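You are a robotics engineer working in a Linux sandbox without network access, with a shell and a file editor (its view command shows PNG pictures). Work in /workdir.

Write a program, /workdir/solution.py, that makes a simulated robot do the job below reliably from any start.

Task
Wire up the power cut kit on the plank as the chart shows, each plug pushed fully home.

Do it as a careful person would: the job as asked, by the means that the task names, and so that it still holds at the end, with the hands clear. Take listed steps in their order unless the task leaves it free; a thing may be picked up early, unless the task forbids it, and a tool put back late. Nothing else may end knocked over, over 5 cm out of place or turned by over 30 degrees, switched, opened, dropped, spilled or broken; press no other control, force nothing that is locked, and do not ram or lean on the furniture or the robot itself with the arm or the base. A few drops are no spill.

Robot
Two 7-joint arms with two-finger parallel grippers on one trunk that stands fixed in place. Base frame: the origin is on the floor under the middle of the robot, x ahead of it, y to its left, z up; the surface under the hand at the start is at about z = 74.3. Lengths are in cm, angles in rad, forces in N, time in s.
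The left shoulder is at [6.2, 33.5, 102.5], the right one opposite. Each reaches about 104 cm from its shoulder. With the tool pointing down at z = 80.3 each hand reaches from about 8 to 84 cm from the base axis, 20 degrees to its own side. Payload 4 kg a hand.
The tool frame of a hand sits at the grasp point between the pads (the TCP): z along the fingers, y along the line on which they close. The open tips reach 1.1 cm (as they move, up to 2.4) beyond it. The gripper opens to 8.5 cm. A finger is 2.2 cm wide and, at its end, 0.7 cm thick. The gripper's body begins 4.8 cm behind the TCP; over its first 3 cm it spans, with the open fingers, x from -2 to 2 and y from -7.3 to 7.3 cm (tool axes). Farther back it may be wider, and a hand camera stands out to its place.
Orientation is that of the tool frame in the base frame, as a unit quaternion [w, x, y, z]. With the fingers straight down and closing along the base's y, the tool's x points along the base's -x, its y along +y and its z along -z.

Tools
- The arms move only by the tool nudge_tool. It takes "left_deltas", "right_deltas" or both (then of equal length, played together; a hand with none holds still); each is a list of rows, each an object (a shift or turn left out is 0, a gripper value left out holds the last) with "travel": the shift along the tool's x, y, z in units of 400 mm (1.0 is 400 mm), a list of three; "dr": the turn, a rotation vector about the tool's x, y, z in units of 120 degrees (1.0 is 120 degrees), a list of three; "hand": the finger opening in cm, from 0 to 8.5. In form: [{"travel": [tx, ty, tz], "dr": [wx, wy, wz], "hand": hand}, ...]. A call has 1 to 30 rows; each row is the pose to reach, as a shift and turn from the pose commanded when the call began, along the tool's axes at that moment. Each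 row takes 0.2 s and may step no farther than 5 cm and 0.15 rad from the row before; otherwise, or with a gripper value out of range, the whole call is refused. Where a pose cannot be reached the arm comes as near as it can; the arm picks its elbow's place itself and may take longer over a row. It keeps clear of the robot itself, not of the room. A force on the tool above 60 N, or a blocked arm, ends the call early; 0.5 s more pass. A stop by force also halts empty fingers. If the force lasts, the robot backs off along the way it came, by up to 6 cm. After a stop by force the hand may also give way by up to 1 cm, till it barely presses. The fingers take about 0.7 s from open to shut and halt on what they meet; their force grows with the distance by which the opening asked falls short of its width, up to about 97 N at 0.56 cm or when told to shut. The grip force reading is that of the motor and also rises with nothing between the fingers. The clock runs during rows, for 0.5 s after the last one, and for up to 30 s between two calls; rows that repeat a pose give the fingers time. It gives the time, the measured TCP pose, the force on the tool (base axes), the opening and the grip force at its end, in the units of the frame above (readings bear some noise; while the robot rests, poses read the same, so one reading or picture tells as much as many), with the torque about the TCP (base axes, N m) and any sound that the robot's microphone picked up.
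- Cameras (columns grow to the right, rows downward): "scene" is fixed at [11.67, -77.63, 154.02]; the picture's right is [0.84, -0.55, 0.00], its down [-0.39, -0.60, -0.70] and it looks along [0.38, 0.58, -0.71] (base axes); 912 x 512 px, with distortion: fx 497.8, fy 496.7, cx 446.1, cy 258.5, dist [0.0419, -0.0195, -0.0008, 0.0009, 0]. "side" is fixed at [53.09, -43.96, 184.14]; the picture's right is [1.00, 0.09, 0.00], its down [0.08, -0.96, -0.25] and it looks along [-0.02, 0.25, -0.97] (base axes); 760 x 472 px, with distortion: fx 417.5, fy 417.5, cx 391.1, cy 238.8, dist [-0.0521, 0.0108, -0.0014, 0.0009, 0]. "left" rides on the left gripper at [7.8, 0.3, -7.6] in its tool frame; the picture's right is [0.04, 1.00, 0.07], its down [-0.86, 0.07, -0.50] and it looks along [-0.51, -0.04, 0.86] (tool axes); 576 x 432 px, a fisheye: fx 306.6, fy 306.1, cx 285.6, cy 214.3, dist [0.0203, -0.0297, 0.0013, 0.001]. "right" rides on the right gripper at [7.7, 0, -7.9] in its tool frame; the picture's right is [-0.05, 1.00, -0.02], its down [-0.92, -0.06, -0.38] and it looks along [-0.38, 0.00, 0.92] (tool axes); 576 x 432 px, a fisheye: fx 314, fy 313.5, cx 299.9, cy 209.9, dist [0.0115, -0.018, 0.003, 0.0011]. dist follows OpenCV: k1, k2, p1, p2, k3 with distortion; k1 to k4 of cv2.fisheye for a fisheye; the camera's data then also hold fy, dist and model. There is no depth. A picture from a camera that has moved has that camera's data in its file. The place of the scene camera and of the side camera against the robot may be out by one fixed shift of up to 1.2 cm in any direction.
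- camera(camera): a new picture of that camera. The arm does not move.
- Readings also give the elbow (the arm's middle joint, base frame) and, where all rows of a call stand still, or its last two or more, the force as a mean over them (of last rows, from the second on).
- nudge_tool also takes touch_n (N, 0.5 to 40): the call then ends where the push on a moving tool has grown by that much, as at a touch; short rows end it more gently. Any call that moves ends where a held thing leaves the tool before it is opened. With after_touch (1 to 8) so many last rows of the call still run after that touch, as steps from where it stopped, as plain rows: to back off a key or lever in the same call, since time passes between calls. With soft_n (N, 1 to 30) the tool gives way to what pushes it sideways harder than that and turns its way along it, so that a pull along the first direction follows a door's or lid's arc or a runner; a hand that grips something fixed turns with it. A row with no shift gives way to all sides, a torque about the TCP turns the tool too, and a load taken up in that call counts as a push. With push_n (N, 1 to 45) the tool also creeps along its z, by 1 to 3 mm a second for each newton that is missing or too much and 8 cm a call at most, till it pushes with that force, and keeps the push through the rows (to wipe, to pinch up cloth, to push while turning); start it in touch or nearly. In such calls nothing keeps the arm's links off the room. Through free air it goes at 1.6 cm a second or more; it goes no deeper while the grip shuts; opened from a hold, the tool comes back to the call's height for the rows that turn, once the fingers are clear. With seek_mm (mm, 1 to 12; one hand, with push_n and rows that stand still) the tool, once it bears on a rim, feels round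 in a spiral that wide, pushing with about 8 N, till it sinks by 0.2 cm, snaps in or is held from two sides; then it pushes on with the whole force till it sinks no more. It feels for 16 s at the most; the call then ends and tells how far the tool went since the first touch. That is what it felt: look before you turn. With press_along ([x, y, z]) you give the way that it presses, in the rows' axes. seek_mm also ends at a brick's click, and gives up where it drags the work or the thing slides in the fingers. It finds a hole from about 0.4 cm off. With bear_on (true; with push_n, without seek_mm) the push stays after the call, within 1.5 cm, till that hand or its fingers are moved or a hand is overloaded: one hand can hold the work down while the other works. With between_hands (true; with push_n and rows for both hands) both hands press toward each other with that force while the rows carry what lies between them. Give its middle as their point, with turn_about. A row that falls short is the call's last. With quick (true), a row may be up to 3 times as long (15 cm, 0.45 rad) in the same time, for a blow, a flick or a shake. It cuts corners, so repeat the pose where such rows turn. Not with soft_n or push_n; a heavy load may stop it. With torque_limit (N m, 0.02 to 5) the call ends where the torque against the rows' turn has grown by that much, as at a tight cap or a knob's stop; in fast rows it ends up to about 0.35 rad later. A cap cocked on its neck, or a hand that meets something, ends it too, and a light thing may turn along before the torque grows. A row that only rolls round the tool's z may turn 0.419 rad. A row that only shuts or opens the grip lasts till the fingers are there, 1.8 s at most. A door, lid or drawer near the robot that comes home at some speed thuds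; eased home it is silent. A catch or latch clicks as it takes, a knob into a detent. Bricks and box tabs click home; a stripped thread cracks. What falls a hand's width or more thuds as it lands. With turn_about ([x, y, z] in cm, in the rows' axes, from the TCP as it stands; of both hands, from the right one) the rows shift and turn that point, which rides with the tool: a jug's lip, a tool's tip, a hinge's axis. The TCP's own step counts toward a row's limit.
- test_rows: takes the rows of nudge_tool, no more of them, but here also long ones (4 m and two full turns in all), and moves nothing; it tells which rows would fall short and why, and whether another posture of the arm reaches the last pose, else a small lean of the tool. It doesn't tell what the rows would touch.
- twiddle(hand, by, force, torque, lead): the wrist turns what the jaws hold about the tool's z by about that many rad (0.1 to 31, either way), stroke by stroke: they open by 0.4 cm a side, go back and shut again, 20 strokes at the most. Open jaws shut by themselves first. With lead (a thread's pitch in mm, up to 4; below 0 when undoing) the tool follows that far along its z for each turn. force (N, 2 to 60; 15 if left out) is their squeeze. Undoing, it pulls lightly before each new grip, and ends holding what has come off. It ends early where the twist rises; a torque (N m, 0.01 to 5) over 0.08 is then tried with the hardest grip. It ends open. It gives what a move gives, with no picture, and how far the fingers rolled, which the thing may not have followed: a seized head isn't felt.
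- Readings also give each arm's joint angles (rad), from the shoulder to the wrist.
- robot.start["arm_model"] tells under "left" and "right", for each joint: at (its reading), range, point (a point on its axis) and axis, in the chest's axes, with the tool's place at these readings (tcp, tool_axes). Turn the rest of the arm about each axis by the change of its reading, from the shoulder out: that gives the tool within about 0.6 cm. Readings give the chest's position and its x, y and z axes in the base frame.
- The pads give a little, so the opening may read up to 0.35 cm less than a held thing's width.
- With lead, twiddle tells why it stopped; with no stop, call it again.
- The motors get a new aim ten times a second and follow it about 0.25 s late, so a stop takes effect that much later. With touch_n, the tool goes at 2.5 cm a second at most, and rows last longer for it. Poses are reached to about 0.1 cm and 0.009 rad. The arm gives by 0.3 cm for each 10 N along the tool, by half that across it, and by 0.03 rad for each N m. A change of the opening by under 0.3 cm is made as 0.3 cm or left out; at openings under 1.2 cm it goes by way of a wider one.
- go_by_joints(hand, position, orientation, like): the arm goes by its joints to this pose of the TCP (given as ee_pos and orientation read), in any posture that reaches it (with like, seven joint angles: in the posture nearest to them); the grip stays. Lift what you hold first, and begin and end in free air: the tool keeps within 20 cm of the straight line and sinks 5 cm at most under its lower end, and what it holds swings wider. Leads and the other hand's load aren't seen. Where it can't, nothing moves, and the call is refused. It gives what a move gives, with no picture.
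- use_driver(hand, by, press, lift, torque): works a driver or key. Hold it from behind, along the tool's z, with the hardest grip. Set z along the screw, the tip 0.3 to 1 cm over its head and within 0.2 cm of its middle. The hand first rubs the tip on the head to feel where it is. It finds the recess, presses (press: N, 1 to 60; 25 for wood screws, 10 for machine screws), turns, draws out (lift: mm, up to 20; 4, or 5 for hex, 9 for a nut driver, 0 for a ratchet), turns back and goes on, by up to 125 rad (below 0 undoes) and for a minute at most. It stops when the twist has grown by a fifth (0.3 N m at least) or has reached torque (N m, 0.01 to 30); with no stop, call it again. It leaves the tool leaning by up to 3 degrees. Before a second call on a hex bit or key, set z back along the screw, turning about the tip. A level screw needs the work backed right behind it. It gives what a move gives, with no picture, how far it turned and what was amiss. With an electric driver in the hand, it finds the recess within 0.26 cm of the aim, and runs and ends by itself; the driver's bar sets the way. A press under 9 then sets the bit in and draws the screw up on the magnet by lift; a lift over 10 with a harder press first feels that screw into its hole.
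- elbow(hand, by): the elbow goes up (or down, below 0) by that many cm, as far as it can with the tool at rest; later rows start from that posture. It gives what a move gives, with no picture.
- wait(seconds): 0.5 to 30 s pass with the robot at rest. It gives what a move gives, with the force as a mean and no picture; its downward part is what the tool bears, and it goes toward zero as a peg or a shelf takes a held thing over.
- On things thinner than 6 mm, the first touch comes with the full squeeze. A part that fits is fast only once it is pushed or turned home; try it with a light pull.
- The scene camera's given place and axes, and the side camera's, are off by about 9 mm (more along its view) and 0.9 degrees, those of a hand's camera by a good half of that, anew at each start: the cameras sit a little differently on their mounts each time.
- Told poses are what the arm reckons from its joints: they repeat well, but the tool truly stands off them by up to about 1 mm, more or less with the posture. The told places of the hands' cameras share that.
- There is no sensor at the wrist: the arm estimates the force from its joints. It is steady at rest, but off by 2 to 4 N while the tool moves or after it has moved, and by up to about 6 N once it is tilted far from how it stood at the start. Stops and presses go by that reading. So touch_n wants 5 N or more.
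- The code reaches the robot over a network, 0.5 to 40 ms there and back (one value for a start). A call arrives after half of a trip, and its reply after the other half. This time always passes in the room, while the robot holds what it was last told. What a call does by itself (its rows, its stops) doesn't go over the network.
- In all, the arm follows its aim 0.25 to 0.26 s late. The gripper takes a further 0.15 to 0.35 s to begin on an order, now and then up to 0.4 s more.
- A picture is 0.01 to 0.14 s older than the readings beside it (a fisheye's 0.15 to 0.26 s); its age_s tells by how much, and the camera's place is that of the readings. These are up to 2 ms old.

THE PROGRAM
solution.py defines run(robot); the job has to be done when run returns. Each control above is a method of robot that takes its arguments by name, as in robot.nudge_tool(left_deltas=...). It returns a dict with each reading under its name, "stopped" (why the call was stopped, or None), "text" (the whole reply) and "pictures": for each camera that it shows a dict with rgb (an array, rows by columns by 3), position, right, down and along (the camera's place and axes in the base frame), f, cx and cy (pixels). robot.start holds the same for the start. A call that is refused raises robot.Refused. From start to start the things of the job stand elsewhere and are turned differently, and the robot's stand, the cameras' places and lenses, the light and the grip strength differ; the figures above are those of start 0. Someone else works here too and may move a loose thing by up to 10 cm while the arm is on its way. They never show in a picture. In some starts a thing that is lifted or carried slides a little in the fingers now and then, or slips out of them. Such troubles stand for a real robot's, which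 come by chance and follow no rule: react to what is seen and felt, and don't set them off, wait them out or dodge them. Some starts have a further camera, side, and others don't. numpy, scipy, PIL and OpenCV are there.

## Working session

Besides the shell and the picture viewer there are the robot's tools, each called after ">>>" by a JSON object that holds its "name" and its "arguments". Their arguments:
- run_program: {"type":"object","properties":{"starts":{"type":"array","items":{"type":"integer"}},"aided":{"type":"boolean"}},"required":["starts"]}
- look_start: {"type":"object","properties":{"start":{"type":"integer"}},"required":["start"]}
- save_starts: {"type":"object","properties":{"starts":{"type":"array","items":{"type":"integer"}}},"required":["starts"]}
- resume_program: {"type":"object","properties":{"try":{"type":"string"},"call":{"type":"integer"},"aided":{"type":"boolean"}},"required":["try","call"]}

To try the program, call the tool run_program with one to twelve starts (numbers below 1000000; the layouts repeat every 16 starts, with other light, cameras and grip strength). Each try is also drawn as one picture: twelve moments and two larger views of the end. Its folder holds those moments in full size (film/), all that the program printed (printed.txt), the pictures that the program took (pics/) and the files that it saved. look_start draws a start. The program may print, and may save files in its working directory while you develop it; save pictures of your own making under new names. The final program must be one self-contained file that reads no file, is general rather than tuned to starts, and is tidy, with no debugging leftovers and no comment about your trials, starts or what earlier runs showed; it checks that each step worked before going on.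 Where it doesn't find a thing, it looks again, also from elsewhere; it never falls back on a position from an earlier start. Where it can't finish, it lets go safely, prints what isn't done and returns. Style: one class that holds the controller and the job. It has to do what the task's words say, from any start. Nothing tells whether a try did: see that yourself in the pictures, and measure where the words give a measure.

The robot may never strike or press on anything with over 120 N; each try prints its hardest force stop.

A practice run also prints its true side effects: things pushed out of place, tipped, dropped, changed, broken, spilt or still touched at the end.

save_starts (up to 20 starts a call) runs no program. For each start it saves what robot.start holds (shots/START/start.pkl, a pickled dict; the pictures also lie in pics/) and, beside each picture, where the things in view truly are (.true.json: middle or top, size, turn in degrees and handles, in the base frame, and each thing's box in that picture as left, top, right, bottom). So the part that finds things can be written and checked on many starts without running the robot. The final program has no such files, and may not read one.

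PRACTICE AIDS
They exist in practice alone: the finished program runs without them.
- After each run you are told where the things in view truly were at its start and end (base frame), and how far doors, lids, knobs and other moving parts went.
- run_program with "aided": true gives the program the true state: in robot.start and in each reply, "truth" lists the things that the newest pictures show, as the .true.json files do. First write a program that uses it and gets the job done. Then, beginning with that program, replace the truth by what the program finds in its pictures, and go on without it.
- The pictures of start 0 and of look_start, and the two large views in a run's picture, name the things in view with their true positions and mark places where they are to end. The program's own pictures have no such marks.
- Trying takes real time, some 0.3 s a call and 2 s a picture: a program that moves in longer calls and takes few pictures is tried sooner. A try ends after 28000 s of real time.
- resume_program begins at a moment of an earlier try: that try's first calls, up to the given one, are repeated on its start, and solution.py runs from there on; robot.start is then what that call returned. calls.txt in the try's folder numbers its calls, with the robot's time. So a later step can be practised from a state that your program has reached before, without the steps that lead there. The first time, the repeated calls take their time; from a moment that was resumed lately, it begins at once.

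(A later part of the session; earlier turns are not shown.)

```bash
cd /workdir && cat src/60_plan.py src/70_work.py
```

```text
    # ------------------------------------------------------------------ planning

    def survey(self, distance, stations):
        """Maps the leads on the table anew, from this far before the kit and these places to either side."""
        self.views = []
        for hand in sorted(HANDS, key=lambda hand: -self.apart(self.aim[hand], self.rest_pose(hand))):
            for along in np.array(stations) * (1 if hand == "left" else -1):
                self.views += self.look_from(hand, (-distance, along, 36), (-14, along, 0), 0, 0.8, -0.8)
        self.maps = self.map_leads(self.views)

    def tried(self, lead, pose, radius):
        """How often the lead has been taken near there without getting plugged in."""
        return sum(self.apart(pose, place) < radius for place in self.setbacks[lead])

    def loose_ends(self, lead):
        """The ends of the lead that are still to be plugged in: (match, pose, name of its socket)."""
        names = [name for name in CHART[lead] if name not in self.plugged]
        taken = [self.socket[name] for name in CHART[lead] if name in self.plugged]
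        ends = []
        for match, pose in self.find_plugs(self.maps[lead], lead) if names else ():
            if match < PLUG_MATCH:
                over_the_edge = self.to_kit(pose[:3] + 3 * self.turn(pose[3])[:, 0])[0] < TABLE_FRONT
                match = min(match + 0.3 * over_the_edge, PLUG_MATCH - 0.01) - 0.3 * self.tried(lead, pose, 3)
                match -= sum(self.apart(pose, place) < 8 for place in taken)
            ends.append((match, pose))
        ends = sorted(ends, key=lambda end: -end[0])[:len(names)]
        # The end from which the cable bends to the left belongs in the left socket, or the lead would loop.
        ends.sort(key=lambda end: end[1][3] - self.trace(self.maps[lead], end[1])[:30][-1][3])
        return [(*end, name) for end, name in zip(ends, names)]

    def crowding(self, views, pose, opening, width):
        """How surely the fingers would meet a lead on their way down and in to a thing of that width.

        The black lead is left to touch, because contact shadows look just like it."""
        blur = 0.035 * min((np.linalg.norm(view["place"] - pose[:3]) for view in views), default=0)
        points = self.fingertips(pose, opening + 0.2, width + blur) + np.outer([0.15, 0.6], UP)[:, None]
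        return np.sort(self.occupied(views, points, LEAD_TINTS).ravel())[-6:].mean()

    def carry_way(self, start, goal):
        """A way for a held lead: up, to a lane before the kit, along it while turning, and down."""
        ends = [self.at_height(pose, CARRY_HEIGHT) for pose in (start, goal)]
        for lane in min(self.to_kit(goal[:3])[0], -10) - np.array([0, 4, 8]):
            way = [ends[0], *(self.shifted(end, [lane - self.to_kit(end[:3])[0], 0, 0]) for end in ends), ends[1]]
            if self.free_way(way[1:3], 3):
                break
        return way + [goal]

    def at_socket(self, name, tip, place=(-STANDOFF, 0, 0)):
        """The hand pose that brings the held plug's tip (in the tool frame) to this place from the socket's mouth."""
        pose = np.r_[self.socket[name], self.kit_heading, LEAN + NOSE_UP, 0]
        pose[:3] -= self.tool_axes(pose) @ tip
        return self.shifted(pose, place)

    def plug_grasp(self, hand, plug, opening):
        """The hand pose that takes the plug for plugging it in."""
        pose = np.r_[plug[:3] + self.turn(*plug[3:5]) @ GRASP_OFFSET, plug[3], LEAN + plug[4], 0]
        return self.unwound(hand, self.off_table(pose, opening))

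    def tip_in_hand(self, pose, plug):
        return (plug[:3] + TIP_LENGTH * self.turn(*plug[3:5])[:, 0] - pose[:3]) @ self.tool_axes(pose) * [1, 0, 1]

    def plan_plugging(self, views, plug, name):
        """The hand and the opening with which the plug can be taken as it lies and plugged in, or None."""
        width = self.width(LEAD_OF[name], plug)
        for hand in self.nearest_hands(self.socket[name]):
            grasp = self.plug_grasp(hand, plug, width)
            way = [grasp, *self.carry_way(grasp, self.at_socket(name, self.tip_in_hand(grasp, plug)))]
            if self.clearance(grasp, width + 1) > 0.3 and all(self.posture(hand, pose) is not None for pose in way):
                for opening in (width + 1.0, width + 0.5):
                    if self.crowding(views, grasp, opening, width) < CROWDED:
                        return hand, opening
        return None

    def free_spot(self, name, thing, length):
        """The pose in which to lay down the plug, or the cable this length behind it, so that the plug lies free."""
        lead = LEAD_OF[name]
        heading = self.wrap(thing[3] - self.kit_heading, 0.7 if name == CHART[lead][0] else -0.7)
        swing = np.clip(heading, -1.2, 1.2) - heading
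        spots = self.to_base(self.grid(np.arange(-22, -10), np.arange(-45, 46), [thing[2] - self.table]))
        plugs = spots + length * self.turn(thing[3] + swing)[:, 0]
        bare = np.max([self.maps[other] - 0.3 * (other == "black") for other in CHART], 0) < 0.3
        room = self.on_map(CELL * cv2.distanceTransform(bare.astype(np.uint8), cv2.DIST_L2, 5), plugs[None])[0]
        backward = np.maximum((thing[:3] - spots) @ self.turn(thing[3])[:, 0], 0)
        merit = (np.minimum(room, 4.5) - 0.1 * self.apart(spots, thing) - 0.15 * backward
                 - 0.04 * self.apart(plugs, self.socket[name]) - 0.02 * (self.to_kit(plugs)[:, 0] + 15) ** 2)
        for other in self.plugged.keys() & CHART[lead]:
            merit -= np.maximum(self.apart(spots, self.socket[other]) + length - LEAD_REACH, 0)
        return np.r_[spots[merit.argmax()], thing[3] + swing, 0, 0]

    def holds(self, views, plug, lead, whole):
        """Where a lead's end can be pinched, the best first: (pose, length to the plug, opening, gap to the table).

        That is the plug's body if it was seen whole, alone or with what lies beside it, and its cable."""
        holds = []
        if whole:
            width, left = self.width(lead, plug), np.r_[self.turn(plug[3])[:, 1], 0, 0, 0]
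            holds += [(0, plug, 0, width, 0.1), (1, plug, 0, width, 0.5)]
            holds += [(5, plug + aside * left, 0, width + 2, 0.1) for aside in (-0.9, 0.9)]
        for length, pose in enumerate(self.trace(self.maps[lead], plug)[1:16], 3):
            near = self.grid([0], np.linspace(-0.5, 0.5, 9), np.arange(0, 2.5, 0.2)) @ self.turn(pose[3]).T
            if self.occupied(views, pose[:3] + near[None], [lead]).max() > 0.25:
                holds.append((0.5 * length, pose, length, 0.7, -0.05))

        def cost(hold):
            least, thing, _, width, gap = hold
            upright = np.r_[thing[:2], self.table + gap + FINGER_REACH, thing[3], 0, 0]
            return least + 10 * self.crowding(views, upright, width + 0.9, width) + 3 * self.tried(lead, thing, 0.8)

        return [(thing, length, width + 0.9, gap) for _, thing, length, width, gap in sorted(holds, key=cost)]

    def plan_shift(self, views, plug, name, whole):
        """How to move an awkward end of a lead: the hand, the grasp, the opening and where to let go; or None."""
        for thing, length, opening, gap in self.holds(views, plug, LEAD_OF[name], whole):
            spot = self.free_spot(name, thing, length)
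            swing = spot[3] - thing[3]
            slants = np.array([0, 9] if length else [0, 9, 18, 27]) * DEG
            for slant, hand, back in product(slants, self.nearest_hands(thing), (0, np.pi)):
                heading = thing[3] + back - self.kit_heading
                grasp = np.r_[thing[:2], self.table, thing[3] + back, slant * np.cos(heading), -slant * np.sin(heading)]
                grasp[:3] -= (FINGER_REACH - 0.2) * self.tool_axes(grasp)[:, 2]
                grasp = self.unwound(hand, self.off_table(grasp, opening, min(gap, 0) if slant else gap))
                goal = np.r_[spot[:3] + self.turn(swing) @ (grasp - thing)[:3] + 0.3 * UP, grasp[3] + swing, grasp[4:]]
                if self.reachable(hand, grasp, opening) and self.reachable(hand, goal, opening):
                    self.setbacks[LEAD_OF[name]].append(thing)
                    return hand, grasp, opening, goal
        return None

    def folds(self, plug, lead):
        """Poses between the two strands of a lead whose plugs lie together, those with the most room first."""
        top_view, widths, folds = self.maps[lead], np.arange(1.6, 7, 0.1), []
        parted = any(match > PLUG_MATCH and self.apart(end, plug) > 3 for match, end in self.find_plugs(top_view, lead))
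        if parted or self.plugged.keys() & CHART[lead]:
            return []
        for strand, side in product(self.trace(top_view, plug)[4:15], (1, -1)):
            across = strand[:3] + np.outer(side * widths, self.turn(strand[3])[:, 1])
            colour = self.on_map(top_view, across[None])[0]
            if colour.max() > max(0.25, 2 * colour[0]):
                folds.append(np.r_[(strand[:3] + across[colour.argmax()]) / 2, strand[3:]])
        return sorted(folds, key=lambda fold: max(self.on_map(top_view, self.fingertips(fold, 0.5)[None]).mean(), 0.02))

    def plan_spreading(self, plug, lead):
        """The hand and the pose that put the shut fingers into the fold of a lead, or None."""
        for fold, hand, back in product(self.folds(plug, lead), self.nearest_hands(plug), (0, np.pi)):
            pose = self.unwound(hand, self.off_table(fold + [0, 0, 0, back, 0, 0], 0, 0))
            if not self.tried(lead, fold, 1) and self.reachable(hand, pose, SPREAD):
                self.setbacks[lead].append(fold)
                return hand, pose
        return None

    def next_end(self):
        """The loose end that is best dealt with next: (match, pose, name of its socket), or None."""
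        ends = [end for lead in CHART for end in self.loose_ends(lead)]

        def cost(end):
            match, pose, name = end
            lead, out = LEAD_OF[name], -self.to_kit(pose[:3])[0]
            left, right = (SOCKETS[other] for other in CHART[lead])
            others = [self.to_kit(place[:3]) for _, place, other in ends if LEAD_OF[other] != lead]
            would_bury = sum(np.clip((x + 22) / 10, 0, 1.5) for x, y, _ in others if right - 3 < y < left + 3)
            awkward = match < PLUG_MATCH or self.plan_plugging(self.views, pose, name) is None
            at_risk = not 9 < out < 23
            begun = any(other in self.plugged for other in CHART[lead])
            hidden = any(self.sightings[other] == 0 for other in CHART[lead])
            return (2 * would_bury + awkward + 0.03 * out - 1.5 * at_risk - 8 * begun + 4 * hidden
                    + 0.8 * self.tried(lead, pose, 1.5) + max(len(self.setbacks[lead]) - 4, 0))

        return min(ends, key=cost, default=None)

    # ------------------------------------------------------------------ handling

    def close_views(self, plug, name):
        """Pictures of a plug from above and from both sides, as far as the kit leaves room."""
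        target, heading, views = self.to_kit(plug[:3]), plug[3] - self.kit_heading, []
        hands = self.nearest_hands(self.socket[name])
        hands.sort(key=lambda hand: self.posture(hand, self.plug_grasp(hand, plug, 2)) is None)
        for hand, (aside, height) in product(hands, ((10, 19), (0, 20), (-10, 19), (8, 30), (-8, 30))):
            if len(views) < 3:
                views += self.look_from(hand, target + self.turn(heading) @ [0, aside, height], target, heading, 0)
        return views

    def take(self, hand, grasp):
        """Lowers the hand from above the grasp and shuts it. Tells how far above the grasp it was held up."""
        if self.move(hand, self.shifted(grasp, 1.5 * UP), step=1.5, touch_n=8):
            self.move(hand, grasp, step=0.3, touch_n=7)
        self.grip(hand, 0)
        self.taken_at = grasp
        return self.measured(hand)[2] - grasp[2]

    def drawn_back(self, pose):
        """The pose, drawn up and back along the fingers until they are clear of a plug."""
        return pose + np.r_[UP - 4 * self.tool_axes(pose)[:, 2], 0, 0, 0]

    def let_go(self, hand):
        """Opens the hand and lifts it clear. If a cable has caught on a finger, it gives slack and twists free."""
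        self.grip(hand, min(max(self.opening(hand), 0.6) + 1.0, WIDE_OPEN))
        self.settle(hand)
        clear = self.drawn_back(self.aim[hand])
        self.move(hand, clear, step=1.5)
        for twist in (0, 0.8, -0.8):
            slack = clear + [0, 0, 0, twist, 0, 0]
            if twist and self.reachable(hand, slack, 4):
                self.move(hand, slack, opening=4)
            if self.move(hand, self.at_height(self.aim[hand], 16), step=1.5, touch_n=12):
                break

    def carry(self, hand, goal):
        """Carries what the hand holds to the goal, minding the pull of its cable."""
        arrived = self.move(hand, *self.carry_way(self.aim[hand], goal), step=2.5, touch_n=14)
        return arrived and self.opening(hand) > EMPTY

    def lay_down(self, hand):
        """Lets go of what the hand holds on the table nearby or, if a cable holds it back, where it was taken."""
        out = self.to_kit(self.aim[hand][:3])[0]
        nearby = self.at_height(self.shifted(self.aim[hand], [np.clip(out, -24, -11) - out, 0, 0]), 0)
        for pose in (nearby, self.taken_at) if self.opening(hand) > EMPTY else ():
            below = self.off_table(pose, 3, 0.6)
            self.move(hand, self.at_height(below, self.aim[hand][2] - self.table), below, step=1.5, touch_n=12)
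            if self.aim[hand][2] < below[2] + 1.5:
                break
        self.let_go(hand)

    def put_at(self, hand, lead, goal):
        """Lays the held lead down at the goal. A flat plug that is held on edge is tipped onto its face."""
        if lead in FLAT_LEADS and abs(self.opening(hand) - 2 * FLAT_BODY[2]) < 0.2:
            rolls = np.array([45, -45]) * DEG * (-1) ** len(self.setbacks[lead])
            tipped = [self.off_table(np.r_[goal[:4], 0, roll], 2, 1.0) for roll in rolls]
            goal = next((pose for pose in tipped if self.reachable(hand, pose, 3)), goal)
        if self.opening(hand) > EMPTY and not self.carry(hand, goal) and self.aim[hand][2] > goal[2] + 1.5:
            self.lay_down(hand)
        else:
            self.let_go(hand)

    def put_aside(self, hand, name):
        """Lays a plug that is held for plugging in on a free spot."""
        spot = self.free_spot(name, self.at_height(self.aim[hand], 0), 1.3)
        self.put_at(hand, LEAD_OF[name], self.off_table(np.r_[spot[:4], LEAN, 0], 3, 0.5))

    def spread(self, hand, pose):
        """Parts the strands of a folded lead by opening the fingers between them."""
        if self.travel(hand, self.shifted(pose, HOVER * UP), 0):
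            self.settle(hand)
            self.take(hand, pose)
            for opening in np.linspace(1.5, SPREAD, 4):
                tips_down = self.shifted(pose, (self.finger_reach(opening) - FINGER_REACH) * UP)
                self.move(hand, tips_down, opening=opening, touch_n=7)
            self.move(hand, self.shifted(pose, 0.2 * UP))
            self.grip(hand, 1.2)
            self.let_go(hand)

    def shift(self, views, plug, name, whole):
        """Moves an awkward plug to where it can be taken well."""
        plan = self.plan_shift(views, plug, name, whole)
        if plan is None:
            self.setbacks[LEAD_OF[name]].append(plug)
            return
        hand, grasp, opening, goal = plan
        if self.travel(hand, self.shifted(grasp, HOVER * UP), opening):
            self.settle(hand)
            self.take(hand, grasp)
            self.put_at(hand, LEAD_OF[name], goal)

    # ---------------------------------------------------------------- plugging in

    def tip_place(self, hand, name, tip):
        """Where the held plug's tip is from the socket's mouth, along the kit's axes."""
        pose = self.measured(hand)
        return (pose[:3] + self.tool_axes(pose) @ tip - self.socket[name]) @ self.turn(self.kit_heading)

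    def press(self, hand, rows, push, uphill, **options):
        """Presses toward the sockets, a little uphill because the arm sags under the push."""
        way = self.turn(self.kit_heading) @ [1, 0, uphill] @ self.tool_axes(self.aim[hand])
        self.call("nudge_tool", **{hand + "_deltas": rows}, push_n=push, press_along=way.tolist(), **options)
        self.aim[hand] = self.measured(hand)

    def bend_wrist(self, hand, least):
        """Lowers the elbow if the wrist is so straight that the arm could not tilt the hand smoothly."""
        if abs(self.now[hand + "_joint angles"][5]) < least:
            self.call("elbow", hand=hand, by=-7)

    def rock(self, hand, name, tip, push, degrees):
        """Presses the plug in while rocking it up and down about its tip, so that it does not wedge."""
        self.bend_wrist(hand, 0.3)
        square = self.at_socket(name, tip, self.tip_place(hand, name, tip))
        if np.abs(square - self.aim[hand])[3:].max() > DEG:
            self.move(hand, square)
        rows = [{"dr": [0, float(np.sin(phase)) * degrees / 120, 0]} for phase in np.arange(1, 17) * np.pi / 4]
        self.press(hand, rows, push, 0.35, turn_about=tip.tolist())

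    def relax(self, hand, free):
        """Gives way until the force on the hand is as it was in free air."""
        for _ in range(3):
            along, aside, up = force = (self.force(hand) - free) @ self.turn(self.kit_heading)
            if np.linalg.norm(force) < 4:
                break
            self.move(hand, self.shifted(self.aim[hand], [0.05 * along, 0.07 * aside, 0.06 * up + 0.018 * along]))
            self.aim[hand] = self.measured(hand)

    def withdraw(self, hand, name, tip, free):
        """Draws the held plug straight out of the socket's mouth."""
        for _ in range(10):
            if self.tip_place(hand, name, tip)[0] < -0.6:
                break
            _, aside, up = (self.force(hand) - free) @ self.turn(self.kit_heading)
            self.move(hand, self.shifted(self.aim[hand], [-0.5, 0.05 * aside, 0.04 * up - 0.1]), step=0.25)
        self.settle(hand)

    def entered(self, hand, name, tip, depth=ENTERED):
        """Whether the plug is still held, with its tip this deep in the socket."""
        return self.opening(hand) > 0.9 and self.tip_place(hand, name, tip)[0] > depth

    def push_home(self, hand, name, tip, free):
        """Pushes ever harder until the plug snaps in, then once more so that it bottoms. Tells whether it did."""
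        depth = 0.05 if LEAD_OF[name] in FLAT_LEADS else 0.2
        for push, degrees in PUSHES:
            self.rock(hand, name, tip, push, degrees)
            self.relax(hand, free)
            if self.heard("snap"):
                self.rock(hand, name, tip, max(push, 27), 2)
                self.relax(hand, free)
                return True
            if not self.entered(hand, name, tip, depth):
                break
            depth = ENTERED
        return False

    def insert(self, hand, name, tip):
        """Finds the socket with the plug that is held before it and pushes it home. Tells whether it snapped in."""
        for rise, seek in ((0, False), (0, True), (0.5, True), (-0.5, True)):
            self.bend_wrist(hand, 0.6)
            self.settle(hand)
            free = self.force(hand)
            self.heard("snap")
            self.move(hand, *(self.at_socket(name, tip, (x, 0, rise)) for x in (-0.7, -0.2)), step=0.4, touch_n=8)
            if seek:
                self.press(hand, [{}] * 3, 10, 0.2, seek_mm=8)
                self.relax(hand, free)
            if self.push_home(hand, name, tip, free):
                return True
            jammed = self.entered(hand, name, tip)
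            self.withdraw(hand, name, tip, free)
            if jammed or self.opening(hand) < 0.9:
                break
        return False

    def holds_plug(self, hand, lead):
        """Whether the opening is that of the plug's body: across its sides or, if it is square, its corners."""
        width = 2 * self.body(lead)[1]
        return width - 0.2 < self.opening(hand) < (width + 0.16 if lead in FLAT_LEADS else 1.53 * width)

    def plug_in(self, views, plug, name, hand, opening):
        """Takes the plug, plugs it in and looks whether it sits. The hand ends empty whatever happens."""
        lead = LEAD_OF[name]
        if not self.travel(hand, self.shifted(self.plug_grasp(hand, plug, opening), HOVER * UP), opening):
            return
        above = self.look(hand)
        still_there = self.occupied([above], plug[None, None, :3], [lead]).max() > 0.3
        plug = self.measure_plug(views + [above], lead, plug) if still_there else None
        if plug is None or abs(self.wrap(plug[3] - self.aim[hand][3])) > 30 * DEG:
            return
        held_up = self.take(hand, self.plug_grasp(hand, plug, opening))
        if held_up > 0.3 or not self.holds_plug(hand, lead):
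            self.put_aside(hand, name)
            return
        tip = self.tip_in_hand(self.measured(hand), plug)
        if not self.carry(hand, self.at_socket(name, tip)):
            self.lay_down(hand)
            return
        if self.insert(hand, name, tip):
            self.let_go(hand)
            self.plugged[name] = 0.0
        else:
            self.put_aside(hand, name)
        self.inspect(name)

    def in_socket(self, name, gap):
        """The pose of a plug whose body stands this far out of the socket."""
        return self.shifted(np.r_[self.socket[name], self.kit_heading, 0, 0], [-gap - SEATED, 0, 0])

    def press_again(self, name, gap):
        """Takes hold of a plug that stands out of its socket and pushes it home."""
        hand, plug = self.nearest_hands(self.socket[name])[0], self.in_socket(name, gap)
        grasp = self.plug_grasp(hand, plug, 2.8)
        if self.travel(hand, self.drawn_back(grasp), 2.8):
            if self.move(hand, grasp, step=0.8, touch_n=8):
                self.settle(hand)
                free = self.force(hand)
                self.grip(hand, 0)
                if self.holds_plug(hand, LEAD_OF[name]):
                    self.push_home(hand, name, self.tip_in_hand(grasp, plug), free)
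            self.let_go(hand)

    def seat_gap(self, name):
        """Looks from two sides how far the plug's body stands out of the socket. None if there is no plug in it."""
        lead, hand = LEAD_OF[name], self.nearest_hands(self.socket[name])[0]
        _, y, z = self.to_kit(self.socket[name])
        views = [view for aside in (5, -5) for view in self.look_from(hand, (-2, y + aside, 23), (-2, y, z), 0)]
        if len(views) < 2:
            return self.plugged.get(name)
        body = self.grid(np.linspace(-2.3, -1.3, 5), y + self.body(lead)[1] * np.linspace(-0.7, 0.7, 5), [z])
        colours = [self.sample(view, self.lead_colours(view)[lead], self.to_base(body[None])) for view in views]
        if np.percentile(np.min(colours, 0), 30) < (0.15 if name in self.plugged else 0.35):
            return None
        fits = [self.fit_plug(views, lead, self.in_socket(name, gap), level=True) for gap in (0, 0.3, 0.6)]
        plug, _ = max(fits, key=lambda fit: fit[1])
        return (self.in_socket(name, 0) - plug)[:3] @ self.turn(self.kit_heading)[:, 0]

    def inspect(self, name):
        """Notes whether the socket holds its plug, after pressing a doubtful one again."""
        gap = self.seat_gap(name)
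        if gap is not None and (gap > SEAT_GAP or name not in self.plugged):
            self.press_again(name, gap)
            gap = self.seat_gap(name)
        self.plugged[name] = gap
        if gap is None:
            del self.plugged[name]

    # ------------------------------------------------------------------- the job

    def find_end(self):
        """The loose end to deal with next, or None. Unless it shows clearly, it is looked for again from elsewhere."""
        for distance, stations in ((12, (12, 36)), (8, (3, 24, 45))):
            self.survey(distance, stations)
            end = self.next_end()
            if end is not None and end[0] >= PLUG_MATCH:
                break
        return end

    def work_on(self, match, end, name):
        """Plugs the loose end in, or else moves it to where that can be done."""
        lead, plan = LEAD_OF[name], None
        views = self.close_views(end, name) if self.sight_socket(name) else []
        plug = self.measure_plug(views, lead, end) if views and match > 0.6 else None
        if plug is not None and np.abs(plug[4:]).max() < 60 * DEG and not self.tried(lead, plug, 0.5):
            plan = self.plan_plugging(views, plug, name)
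        if plan is not None:
            self.plug_in(views, plug, name, *plan)
            if name not in self.plugged:
                self.setbacks[lead].append(plug)
        elif spreading := self.plan_spreading(end, lead):
            self.spread(*spreading)
        else:
            self.shift(views, end if plug is None else plug, name, plug is not None)

    def wire_up(self):
        """Plugs in one end after the other. All sockets are inspected when none is left or a plug has popped out."""
        for _ in range(ROUNDS):
            end = self.find_end() if len(self.plugged) < len(SOCKETS) else None
            if end is not None:
                self.work_on(*end)
            if end is None or self.heard("pop"):
                believed = set(self.plugged)
                for name in SOCKETS:
                    self.inspect(name)
                if end is None and believed == set(self.plugged):
                    break

    def run(self):
        if self.locate_kit():
            self.wire_up()
        else:
            print("The kit and its sockets were not found.")
        for hand in HANDS:
            self.park(hand)
        for name in SOCKETS:
            if self.plugged.get(name, np.inf) > SEAT_GAP:
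                print(f"Not done: the {LEAD_OF[name]} lead is not home in the socket {name}.")
```

```bash
cd /workdir && cat src/40_kit.py src/45_sock.py src/50_leads.py
```

```text
    # ------------------------------------------------------------------- the kit

    def kit_colours(self, view):
        """Where the view shows the colours of the kit's devices."""
        rgb = cv2.GaussianBlur(view["rgb"], (0, 0), 1).astype(np.float32)
        table = self.grid(np.linspace(42, 58, 15), np.linspace(-35, 35, 40), [self.table])
        table = self.sample(view, rgb, table[None])[0]
        table = table[table.min(1) > 0]
        white = np.median(table if len(table) > 20 else rgb.reshape(-1, 3), 0) + 1
        hue, saturation, value = cv2.split(cv2.cvtColor(rgb / white, cv2.COLOR_RGB2HSV))

        def tinted(middle, width, least):
            return (np.abs((hue - middle + 180) % 360 - 180) < width) & (saturation > least)

        masks = {"green": tinted(135, 40, 0.3), "blue": tinted(220, 35, 0.3),
                 "warm": tinted(12, 45, 0.4) & (value > 0.6), "grey": (saturation < 0.2) & (value > 0.55)}
        return {name: cv2.GaussianBlur(mask.astype(np.float32), (0, 0), 2) for name, mask in masks.items()}

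    def find_kit(self, views):
        """Places the kit roughly, by the colours of its devices. Tells whether they match."""
        def box(right, left, depth, height):
            return np.r_[self.grid([0], np.linspace(right, left, 3), [2.5, height - 0.5]),
                         self.grid([depth], [right, left], [height])]

        parts = [("green", box(-33, -27.8, 1, 8), 1), ("blue", box(-43.5, -38.3, 1, 8), 1),
                 ("warm", box(-11.3, 11.3, 9, 11), 1), ("warm", box(17, 25.6, 4, 11.5), 0.5),
                 ("grey", box(-22.7, -16.4, 1, 7.7), 0.5), ("grey", box(34.4, 40.3, 1, 7.5), 0.5),
                 ("grey", self.grid([-2.5], np.linspace(-45, 45, 12), [0]), 1),
                 ("blue", np.r_[self.grid([3.5], [32, 37.5, 43], [11]), self.grid([8], [32, 37.5, 43], [15])], 0.5)]
        colours = [self.kit_colours(view) for view in views]

        def match(poses):
            cos, sin, total = np.cos(poses[:, 2:]), np.sin(poses[:, 2:]), 0
            for name, points, weight in parts:
                x, y, z = 0.975 * points.T
                placed = np.stack(np.broadcast_arrays(poses[:, :1] + cos * x - sin * y,
                                                      poses[:, 1:2] + sin * x + cos * y, self.table + z), -1)
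                for view, masks in zip(views, colours):
                    total = total + weight * self.sample(view, masks[name], placed).mean(1)
            return total / len(views) / sum(part[2] for part in parts)

        poses = self.grid(np.arange(54, 86, 2), np.arange(-40, 41, 2), np.arange(-27, 28, 3) * DEG)
        best = poses[match(poses).argmax()]
        poses = best + self.grid(np.linspace(-3, 3, 13), np.linspace(-4, 4, 17), np.linspace(-4, 4, 17) * DEG)
        scores = match(poses)
        if scores.max() < 0.4:
            return False
        x, y, self.kit_heading = poses[scores.argmax()]
        self.kit_origin = np.array([x, y, self.table])
        return True

    def socket_marks(self, view, middle, reach):
        """The socket-like marks within reach (along, up) of a place on the devices' fronts.

        Each is (flat or not, match, place on the fronts' plane in the kit frame)."""
        cell = 0.07

        def lattice(width, height):
            return np.meshgrid(*(cell * np.arange(-int(half / cell), int(half / cell) + 1) for half in (width, height)))

        along, up = lattice(reach[0] + 1.3, reach[1] + 0.9)
        points = np.stack([0 * up, along, up], -1) + middle
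        value = self.sample(view, view["rgb"].astype(np.float32), self.to_base(points)).max(2)
        value = cv2.GaussianBlur(value, (0, 0), 0.8)
        marks = []
        for flat in (False, True):
            along, up = lattice(1.25 if flat else 0.95, 0.85)
            shape = (np.abs(along) < 0.68) & (np.abs(up) < 0.27) if flat else np.hypot(along, up) < 0.32
            shape = cv2.GaussianBlur(shape.astype(np.float32), (0, 0), 1.4)
            match = cv2.matchTemplate(value, 1 - shape, cv2.TM_CCOEFF_NORMED)
            peaks = (match > 0.75) & (match == cv2.dilate(match, np.ones((9, 9))))
            for row, column in np.argwhere(peaks[1:-1, 1:-1]) + 1:
                patch = value[row:row + shape.shape[0], column:column + shape.shape[1]]
                if patch[shape > 0.8].mean() > 0.8 * np.median(patch) - 5:
                    continue
                place = points[row + shape.shape[0] // 2, column + shape.shape[1] // 2].copy()
                for axis, (a, b, c) in ((1, match[row, column - 1:column + 2]), (2, match[row - 1:row + 2, column])):
                    place[axis] += cell * (c - a) / (4 * b - 2 * a - 2 * c + 1e-9)
                marks.append((flat, match[row, column], place))
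        return [mark for mark in marks
                if not any(other[1] > mark[1] and np.linalg.norm(other[2] - mark[2]) < 0.8 for other in marks)]

    def view_sockets(self, hand, place, along, heading):
        """Adds a view of the sockets to those of the kit."""
        for view in self.look_from(hand, place, (-2, along, 4), heading):
            marks = self.socket_marks(view, [0, along, SOCKET_HEIGHT], (22, 6))
            view["marks"] = [(flat, self.project(view, self.to_base(at))) for flat, match, at in marks if match > 0.88]
            self.kit_views.append(view)

    def fit_sockets(self):
        """Fits the kit's place and size and the hand cameras' mounts to the sockets in its views."""
        along = np.array(list(SOCKETS.values()))
        on_battery = np.array([name.isupper() for name in SOCKETS])
        flats = np.array([LEAD_OF[name] in FLAT_LEADS for name in SOCKETS])
        marks = [(index, *mark) for index, view in enumerate(self.kit_views) for mark in view["marks"]]
        if len(marks) < 15:
            return False
        seen_in, seen_flat, pixels = map(np.array, zip(*marks))

        def sockets(state):
            places = np.c_[0 * along, along * np.where(on_battery, state[4], 1), 0 * along] + state[17:].reshape(-1, 3)
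            return state[:3] + places @ self.turn(state[3]).T

        def mounts(state):
            return dict(zip(HANDS, state[5:17].reshape(2, 6)))

        def misses(state):
            places, errors = sockets(state), mounts(state)
            shown = [self.project(self.corrected(view, errors[view["camera"]]), places) for view in self.kit_views]
            return np.array(shown)[seen_in] - pixels[:, None]

        def gaps(state):
            return np.linalg.norm(misses(state), axis=2) + 1e3 * (seen_flat[:, None] != flats)

        # The state: the middle socket's place, heading, size, both mounts' errors, then each socket's own offset.
        start = np.r_[self.kit_origin + SOCKET_HEIGHT * UP, self.kit_heading, 0.99, np.zeros(12 + 3 * len(along))]
        shifts = self.grid(np.arange(-3, 4), np.arange(-6, 7), [-1, 0, 1])
        trials = start + np.pad(shifts, ((0, 0), (0, len(start) - 3)))
        state = min(trials, key=lambda trial: np.minimum(gaps(trial).min(1), 30).sum())
        slack = np.r_[9, 9, 9, 1, 0.1, ([0.5] * 3 + [0.02] * 3) * 2,
                      np.where(on_battery[:, None], 0.03, [0.08, 0.25, 0.05]).ravel()]
        for limit in (30, 12, 5, 2.5):
            nearest, kept = gaps(state).argmin(1), np.flatnonzero(gaps(state).min(1) < limit)
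            state = least_squares(lambda s: np.r_[misses(s)[kept, nearest[kept]].ravel(), 0.5 * (s - start) / slack],
                                  state, loss="soft_l1", f_scale=limit / 4, x_scale=slack, max_nfev=15).x
        if len(kept) < 0.7 * len(marks) or len(set(nearest[kept])) < 7:
            return False
        self.table, self.kit_heading = state[2] - SOCKET_HEIGHT * state[4], state[3]
        self.kit_origin = np.r_[state[:2], self.table]
        self.mount_error = mounts(state)
        self.socket = dict(zip(SOCKETS, sockets(state)))
        self.sightings = dict(zip(SOCKETS, np.bincount(nearest[kept], minlength=len(SOCKETS))))
        return True

    def measure_kit(self):
        """Views the sockets with both hands' cameras, turned many ways, and fits the kit to them."""
        for hand, side in zip(HANDS, (1, -1)):
            for distance, along, heading in ((16, 30, 120), (16, 8, 80), (9, 2, 0), (9, 17, 0), (9, 33, 0),
                                             (16, 31, -70), (16, 12, -130)):
                self.view_sockets(hand, (-distance, side * along, 22), side * along, side * heading * DEG)
        return self.fit_sockets()

    def sight_socket(self, name):
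        """Looks for a socket that has hardly been seen yet. Tells whether it has been seen."""
        along = self.to_kit(self.socket[name])[1]
        for aside in (-6, 6, 0):
            if self.sightings[name] < 3:
                self.view_sockets(self.nearest_hands(self.socket[name])[0], (-12, along + aside, 20), along, 0)
                self.fit_sockets()
        return self.sightings[name] > 0

    def locate_kit(self):
        views = [self.view_of(camera, picture) for camera, picture in self.robot.start["pictures"].items()]
        for hand in HANDS:
            if not self.straighten(hand, self.rest_pose(hand)):
                self.park(hand)
        for inward in (10, 22, 30):
            if self.find_kit(views) and self.measure_kit():
                return True
            for hand in HANDS:
                pose = self.rest_pose(hand)
                self.move(hand, *self.over_the_top(hand, pose + [6, -inward * np.sign(pose[1]), 4, 0, 20 * DEG, 0]))
            views = [self.look(view["camera"]) for view in views]
        return self.find_kit(views) and self.measure_kit()

    # ------------------------------------------------------------- seeing the leads

    def hand_mask(self, view):
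        """Where the hand's own fingers, or the lens's rim, hide the room."""
        rows, columns = np.indices(view["rgb"].shape[:2])
        mask = (np.hypot(columns - view["cx"], rows - view["cy"]) > 0.93 * view["f"]).astype(np.uint8)
        pose, half = view["hand_pose"], view["opening"] / 2
        tip = self.finger_reach(view["opening"])
        links = ((1.2, half - 0.05, half + 0.9, 4, -0.1), (1.6, half, half + 2.6, 6, 1.6), (2.1, 0, half + 3.6, 8, 3.6))
        for side, (x, inner, outer, back, front) in product((-1, 1), links):
            box = self.grid([-x, x], side * np.linspace(inner, outer, 4), [tip - back, tip - front])
            pixels = self.project(view, pose[:3] + box @ self.tool_axes(pose).T)
            cv2.fillConvexPoly(mask, cv2.convexHull(pixels[pixels[:, 0] > -999].round().astype(np.int32)), 1)
        return mask > 0

    @staticmethod
    def finger_reach(opening):
        """How far the fingertips reach beyond the TCP."""
        return FINGER_REACH - 1.3 * (opening / WIDE_OPEN) ** 2.8

    def table_mask(self, view):
        """Where the view shows the table in front of the plank."""
        mask = np.zeros(view["rgb"].shape[:2], np.uint8)
        tile = self.grid([0, 1], [0, 1], [0]) * [(PLANK_FRONT - TABLE_FRONT) / 7, 5, 0]
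        corners = self.grid(TABLE_FRONT + tile[-1, 0] * np.arange(7), np.arange(-TABLE_SIDE, TABLE_SIDE, 5), [0])
        for pixels in self.project(view, self.to_base(corners[:, None] + tile)):
            if pixels.min() > -999:
                cv2.fillConvexPoly(mask, cv2.convexHull(pixels.round().astype(np.int32)), 1)
        return mask > 0

    def against_table(self, view):
        """The picture's colours as multiples of the bare table's colour nearby."""
        rgb = cv2.GaussianBlur(view["rgb"].astype(np.float32), (0, 0), 0.6) + 1
        table = self.table_mask(view) & ~self.hand_mask(view)
        white = np.median(rgb[table] if table.any() else rgb.reshape(-1, 3), 0)
        ratio = rgb / white
        for least in (0.55, 0.85):
            bare = (table & (ratio.min(2) > least) & (ratio.min(2) > 0.85 * ratio.max(2))).astype(np.float32)
            share = cv2.blur(bare, (71, 71))[..., None] + 0.01
            ratio = rgb * share / (cv2.blur(rgb * bare[..., None], (71, 71)) + 0.01 * white)
        return ratio

    def lead_colours(self, view):
        """How much each pixel looks like each lead, from 0 to about 1, and under "clear" where that can be told."""
        if "leads" not in view:
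            hue, saturation, value = cv2.split(cv2.cvtColor(self.against_table(view), cv2.COLOR_RGB2HSV))
            chroma = saturation * value - 0.06
            leads = {lead: np.clip(chroma / strength, 0, 1) * (np.abs(self.wrap((hue - tint) * DEG)) < width * DEG)
                     for lead, (tint, width, strength) in LEAD_TINTS.items()}
            leads["black"] = np.clip(np.log(0.8 / value) / 0.7, 0, 1.5) * np.clip((0.4 - saturation) / 0.12, 0, 1)
            leads["clear"] = (self.table_mask(view) & ~self.hand_mask(view)).astype(np.float32)
            view["leads"] = leads
        return view["leads"]

    def map_leads(self, views, height=0.6):
        """Top views of the table, one for each lead, with rows along the kit's x and columns along its y."""
        x, y = np.meshgrid(np.arange(TABLE_FRONT - 3, 2, CELL), np.arange(-TABLE_SIDE, TABLE_SIDE, CELL), indexing="ij")
        points = self.to_base(np.stack([x, y, 0 * x + height], -1))
        sums, total = dict.fromkeys(CHART, 0), np.full(x.shape, 1e-4)
        for view in views:
            colours = self.lead_colours(view)
            seen = self.sample(view, np.dstack([colours[name] for name in (*CHART, "clear")]), points)
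            weight = seen[..., -1] * (30 / np.linalg.norm(points - view["place"], axis=2)) ** 6
            total = total + weight
            for index, lead in enumerate(CHART):
                sums[lead] = sums[lead] + weight * np.minimum(seen[..., index], 1)
        return {lead: (sums[lead] / total).astype(np.float32) for lead in CHART}

    def on_map(self, top_view, points):
        """The top view's values under the points (rows x columns x 3)."""
        cells = (self.to_kit(points)[..., 1::-1] - [-TABLE_SIDE, TABLE_FRONT - 3]) / CELL
        return cv2.remap(top_view, cells.astype(np.float32), None, cv2.INTER_LINEAR)

    def best_matches(self, top_view, zones, least, apart):
        """Where a pattern of weighted zones fits the top view: (match, x, y, heading), the best first."""
        x, y = np.meshgrid(*[CELL * np.arange(-25, 26)] * 2, indexing="ij")
        best, headings, found = np.zeros_like(top_view), np.zeros(top_view.shape), []
        for heading in np.arange(-180, 180, 7.5) * DEG:
            ahead, aside = x * np.cos(heading) + y * np.sin(heading), np.abs(y * np.cos(heading) - x * np.sin(heading))
            pattern = 0
            for back, front, inner, outer, weight in zones:
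                inside = np.minimum(np.minimum(ahead - back, front - ahead), np.minimum(aside - inner, outer - aside))
                zone = np.clip(inside / CELL + 0.5, 0, 1)
                pattern = pattern + weight * zone / zone.sum()
            match = cv2.filter2D(top_view, -1, pattern.astype(np.float32), borderType=cv2.BORDER_CONSTANT)
            headings[match > best], best = heading, np.maximum(match, best)
        while best.max() > least and len(found) < 30:
            row, column = np.unravel_index(best.argmax(), best.shape)
            place = self.to_base([TABLE_FRONT - 3 + row * CELL, -TABLE_SIDE + column * CELL, 0])
            found.append((float(best.max()), *place[:2], headings[row, column] + self.kit_heading))
            cv2.circle(best, (int(column), int(row)), int(apart / CELL), 0, -1)
        return found

    def find_plugs(self, top_view, lead):
        """This lead's ends on its top view as (match, pose). A plug matches by about 1, a bare cable by less."""
        length, width, height = self.body(lead)
        beyond = 2.5 if lead == "black" else length + 0.35
        zones = [(0.1 - length, length - 0.1, -1, width - 0.05, 0.6),  # the body
                 (0.1 - length, length - 0.1, 0.3, width - 0.05, 0.5),  # its flanks
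                 (-3.0, -1.5, -1, 0.2, 0.3),  # the cable
                 (-2.6, -1.6, 0.5, width + 0.3, -0.25),  # beside the cable
                 (-length, length, width + 0.3, width + 0.6, -0.3),  # beside the body
                 (beyond, beyond + 1, -1, 0.4, -0.45)]  # ahead of it
        plugs = []
        for match, x, y, heading in self.best_matches(top_view, zones, 0.3, 1.0):
            pose = np.array([x, y, self.table + height, heading, 0, 0])
            offsets = [np.abs((pose - other)[:3] @ self.turn(other[3])) for _, other in plugs]
            if not any(ahead < 2.6 and aside < 1.6 * width for ahead, aside, _ in offsets):
                plugs.append((match, pose))
        return plugs

    def trace(self, top_view, plug):
        """Poses along the cable behind a plug on its top view, 1 cm apart, each heading toward the plug."""
        poses, bends = [np.r_[plug[:3] - 2 * self.turn(plug[3])[:, 0], plug[3], 0, 0]], np.linspace(-0.8, 0.8, 21)
        while len(poses) < 40:
            headings = poses[-1][3] + bends
            ways = np.c_[np.cos(headings), np.sin(headings), 0 * bends]
            colour = self.on_map(top_view, poses[-1][:3] - np.linspace(0.5, 2, 9)[:, None, None] * ways).mean(0)
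            best = np.argmax(colour * (1 - 0.6 * bends ** 2))
            if colour[best] < 0.15:
                break
            poses.append(np.r_[poses[-1][:3] - ways[best], headings[best], 0, 0])
        return [self.at_height(pose, CABLE / 2) for pose in poses]

    def occupied(self, views, points, leads):
        """How surely one of the leads is at each point (rows x columns x 3): all views must show it there."""
        seen = [np.full(points.shape[:2], np.nan)]
        for view in views:
            colours = self.lead_colours(view)
            shown = np.where(colours["clear"] > 0, np.max([colours[lead] for lead in leads], 0), np.float32("nan"))
            seen.append(self.sample(view, shown, points, np.nan))
        return np.nan_to_num(np.fmin.reduce(seen))

    @staticmethod
    def body(lead):
        """Half the length, width and height of the body of this lead's plugs."""
        return np.array(FLAT_BODY if lead in FLAT_LEADS else ROUND_BODY)

    def width(self, lead, plug):
        """The width of the plug's body as it lies."""
        return 2 * np.abs(self.turn(0, 0, plug[5])[1]) @ self.body(lead)

    def resting(self, lead, plug):
        """The plug's pose with its body down on the table."""
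        return self.at_height(plug, np.abs(self.plug_axes(plug)[2]) @ self.body(lead))

    def body_edges(self, view, lead, pose, reach):
        """Points on the body's outline, their outward ways in the view, the edges there, and how many were sought."""
        half, axes = self.body(lead), self.plug_axes(pose)
        corners = (self.grid(*[[-1, 1]] * 3)[:, None] * (half - 0.11 * (1 - np.eye(3)))).reshape(-1, 3)
        pixels = self.project(view, pose[:3] + corners @ axes.T)
        ring = cv2.convexHull(pixels.astype(np.float32), returnPoints=False).ravel()
        ring = np.r_[ring, ring[0]]
        sides = np.diff(pixels[ring], axis=0)
        run = np.r_[0, np.cumsum(np.linalg.norm(sides, axis=1) + 1e-6)]
        stops = (np.arange(OUTLINE) + 0.5) / OUTLINE * run[-1]
        points = np.column_stack([np.interp(stops, run, corners[ring, axis]) for axis in range(3)])
        outward = (sides[:, ::-1] * [1, -1] / np.diff(run)[:, None])[np.searchsorted(run, stops) - 1]

        sight = (view["place"] - pose[:3]) @ axes
        depth = np.linspace(-1.5, 1.5, 13)
        ahead, aside, up = np.moveaxis(points[:, None] + depth[:, None] * sight / np.linalg.norm(sight), -1, 0)
        boot = (ahead < 0.2 - half[0]) & (np.hypot(aside, up) < 0.45)
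        tip = (ahead > half[0] - 0.2) & (np.abs(aside) < half[1] - 0.2) & (np.abs(up) < 0.33) & (depth > 0)

        steps = np.arange(-reach - 1, reach + 1.1, 0.25)
        lines = self.project(view, pose[:3] + points @ axes.T)[:, None] + steps[:, None] * outward[:, None]
        colour, clear = (cv2.remap(self.lead_colours(view)[name], lines.astype(np.float32), None, cv2.INTER_CUBIC)
                         for name in (lead, "clear"))
        drop = (colour[:, :-8] - colour[:, 8:]) * (colour[:, :-8] > 0.5)
        best = (drop * (1 - 0.3 * (steps[4:-4] / reach) ** 2)).argmax(1)
        each = np.arange(OUTLINE)
        wanted = ~(boot | tip).any(1) & (clear[:, 0] > 0.5)
        found = wanted & (drop[each, best] > 0.2) & (best > 0) & (best < drop.shape[1] - 1)
        return points[found], outward[found], lines[each, best + 4][found], wanted.sum()

    def fit_plug(self, views, lead, pose, level=False):
        """The plug's pose that fits its outline in the views, and the share of the outline that was seen.

        With level, the plug keeps the height, pitch and roll of the pose."""
        start = state = np.r_[pose, 1.0, 0.4]  # then the plug's size, and how far edges bleed outward in pixels
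        free = 0.01 if level else 1
        slack = np.array([1, 1, 0.5 * free, 0.5, 0.2 * free, 0.3 * free, 0.02, 0.2])
        corners = self.grid(*[[-1, 1]] * 3) * self.body(lead)

        def misses(trial):
            axes = self.plug_axes(trial) * trial[6]
            return np.concatenate([((self.project(view, trial[:3] + points @ axes.T) - edges) * outward).sum(1)
                                   for view, (points, outward, edges, _) in zip(views, outlines)]) + trial[7]

        def residuals(trial):
            sunk = self.table - trial[2] - corners @ self.plug_axes(trial)[2]
            return np.r_[misses(trial), (trial - start) / slack, np.tile(np.maximum(8 * sunk, 0), 8)]

        for reach in (8, 6, 4, 3, 3):
            outlines = [self.body_edges(view, lead, state[:6], reach) for view in views]
            state = least_squares(residuals, state, loss="cauchy", f_scale=reach / 3, x_scale=slack, max_nfev=6).x
        wanted = max(sum(outline[3] for outline in outlines), OUTLINE / 2)
        return state[:6], np.exp(-misses(state) ** 2 / 2).sum() / wanted

    def measure_plug(self, views, lead, guess):
        """The plug's pose as the views show it near the guess, or None. It may lie flat, tilted or on an edge."""
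        lying = self.resting(lead, np.r_[guess[:4], 0, 0])
        ahead = np.r_[self.turn(guess[3])[:, 0], 0, 0, 0]
        fits = [self.fit_plug(views, lead, lying + shift * ahead, level=True) for shift in (-0.4, 0.4)]
        lying = max(fits, key=lambda fit: fit[1])[0]

        tilted, share = self.fit_plug(views, lead, lying)
        tilted[5] = 0
        lift = tilted[2] - self.resting(lead, tilted)[2]
        if abs(tilted[4]) > 3.5 * DEG or lift > 0.3:
            fits.append((tilted if lift > 0.2 else self.resting(lead, tilted), share - 0.02))

        roll = (90 if lead in FLAT_LEADS else 45) * DEG
        on_edge, share = self.fit_plug(views, lead, self.resting(lead, np.r_[lying[:5], roll]))
        if abs(on_edge[5] - roll) < 25 * DEG and on_edge[2] > self.resting(lead, on_edge)[2] - 0.3:
            fits.append((np.r_[on_edge[:5], roll], share - 0.09))

        plug, share = max(fits, key=lambda fit: fit[1])
        beyond = np.outer([1, -1], np.linspace(1.6, 2.8, 5))[..., None] * self.plug_axes(plug)[:, 0]
        cable_ahead, cable_behind = self.occupied(views, plug[:3] + beyond, [lead]).mean(1)
        if cable_ahead > cable_behind + 0.2:
            plug[3:5] = plug[3] + np.pi, -plug[4]
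        return plug if share > 0.45 else None
```

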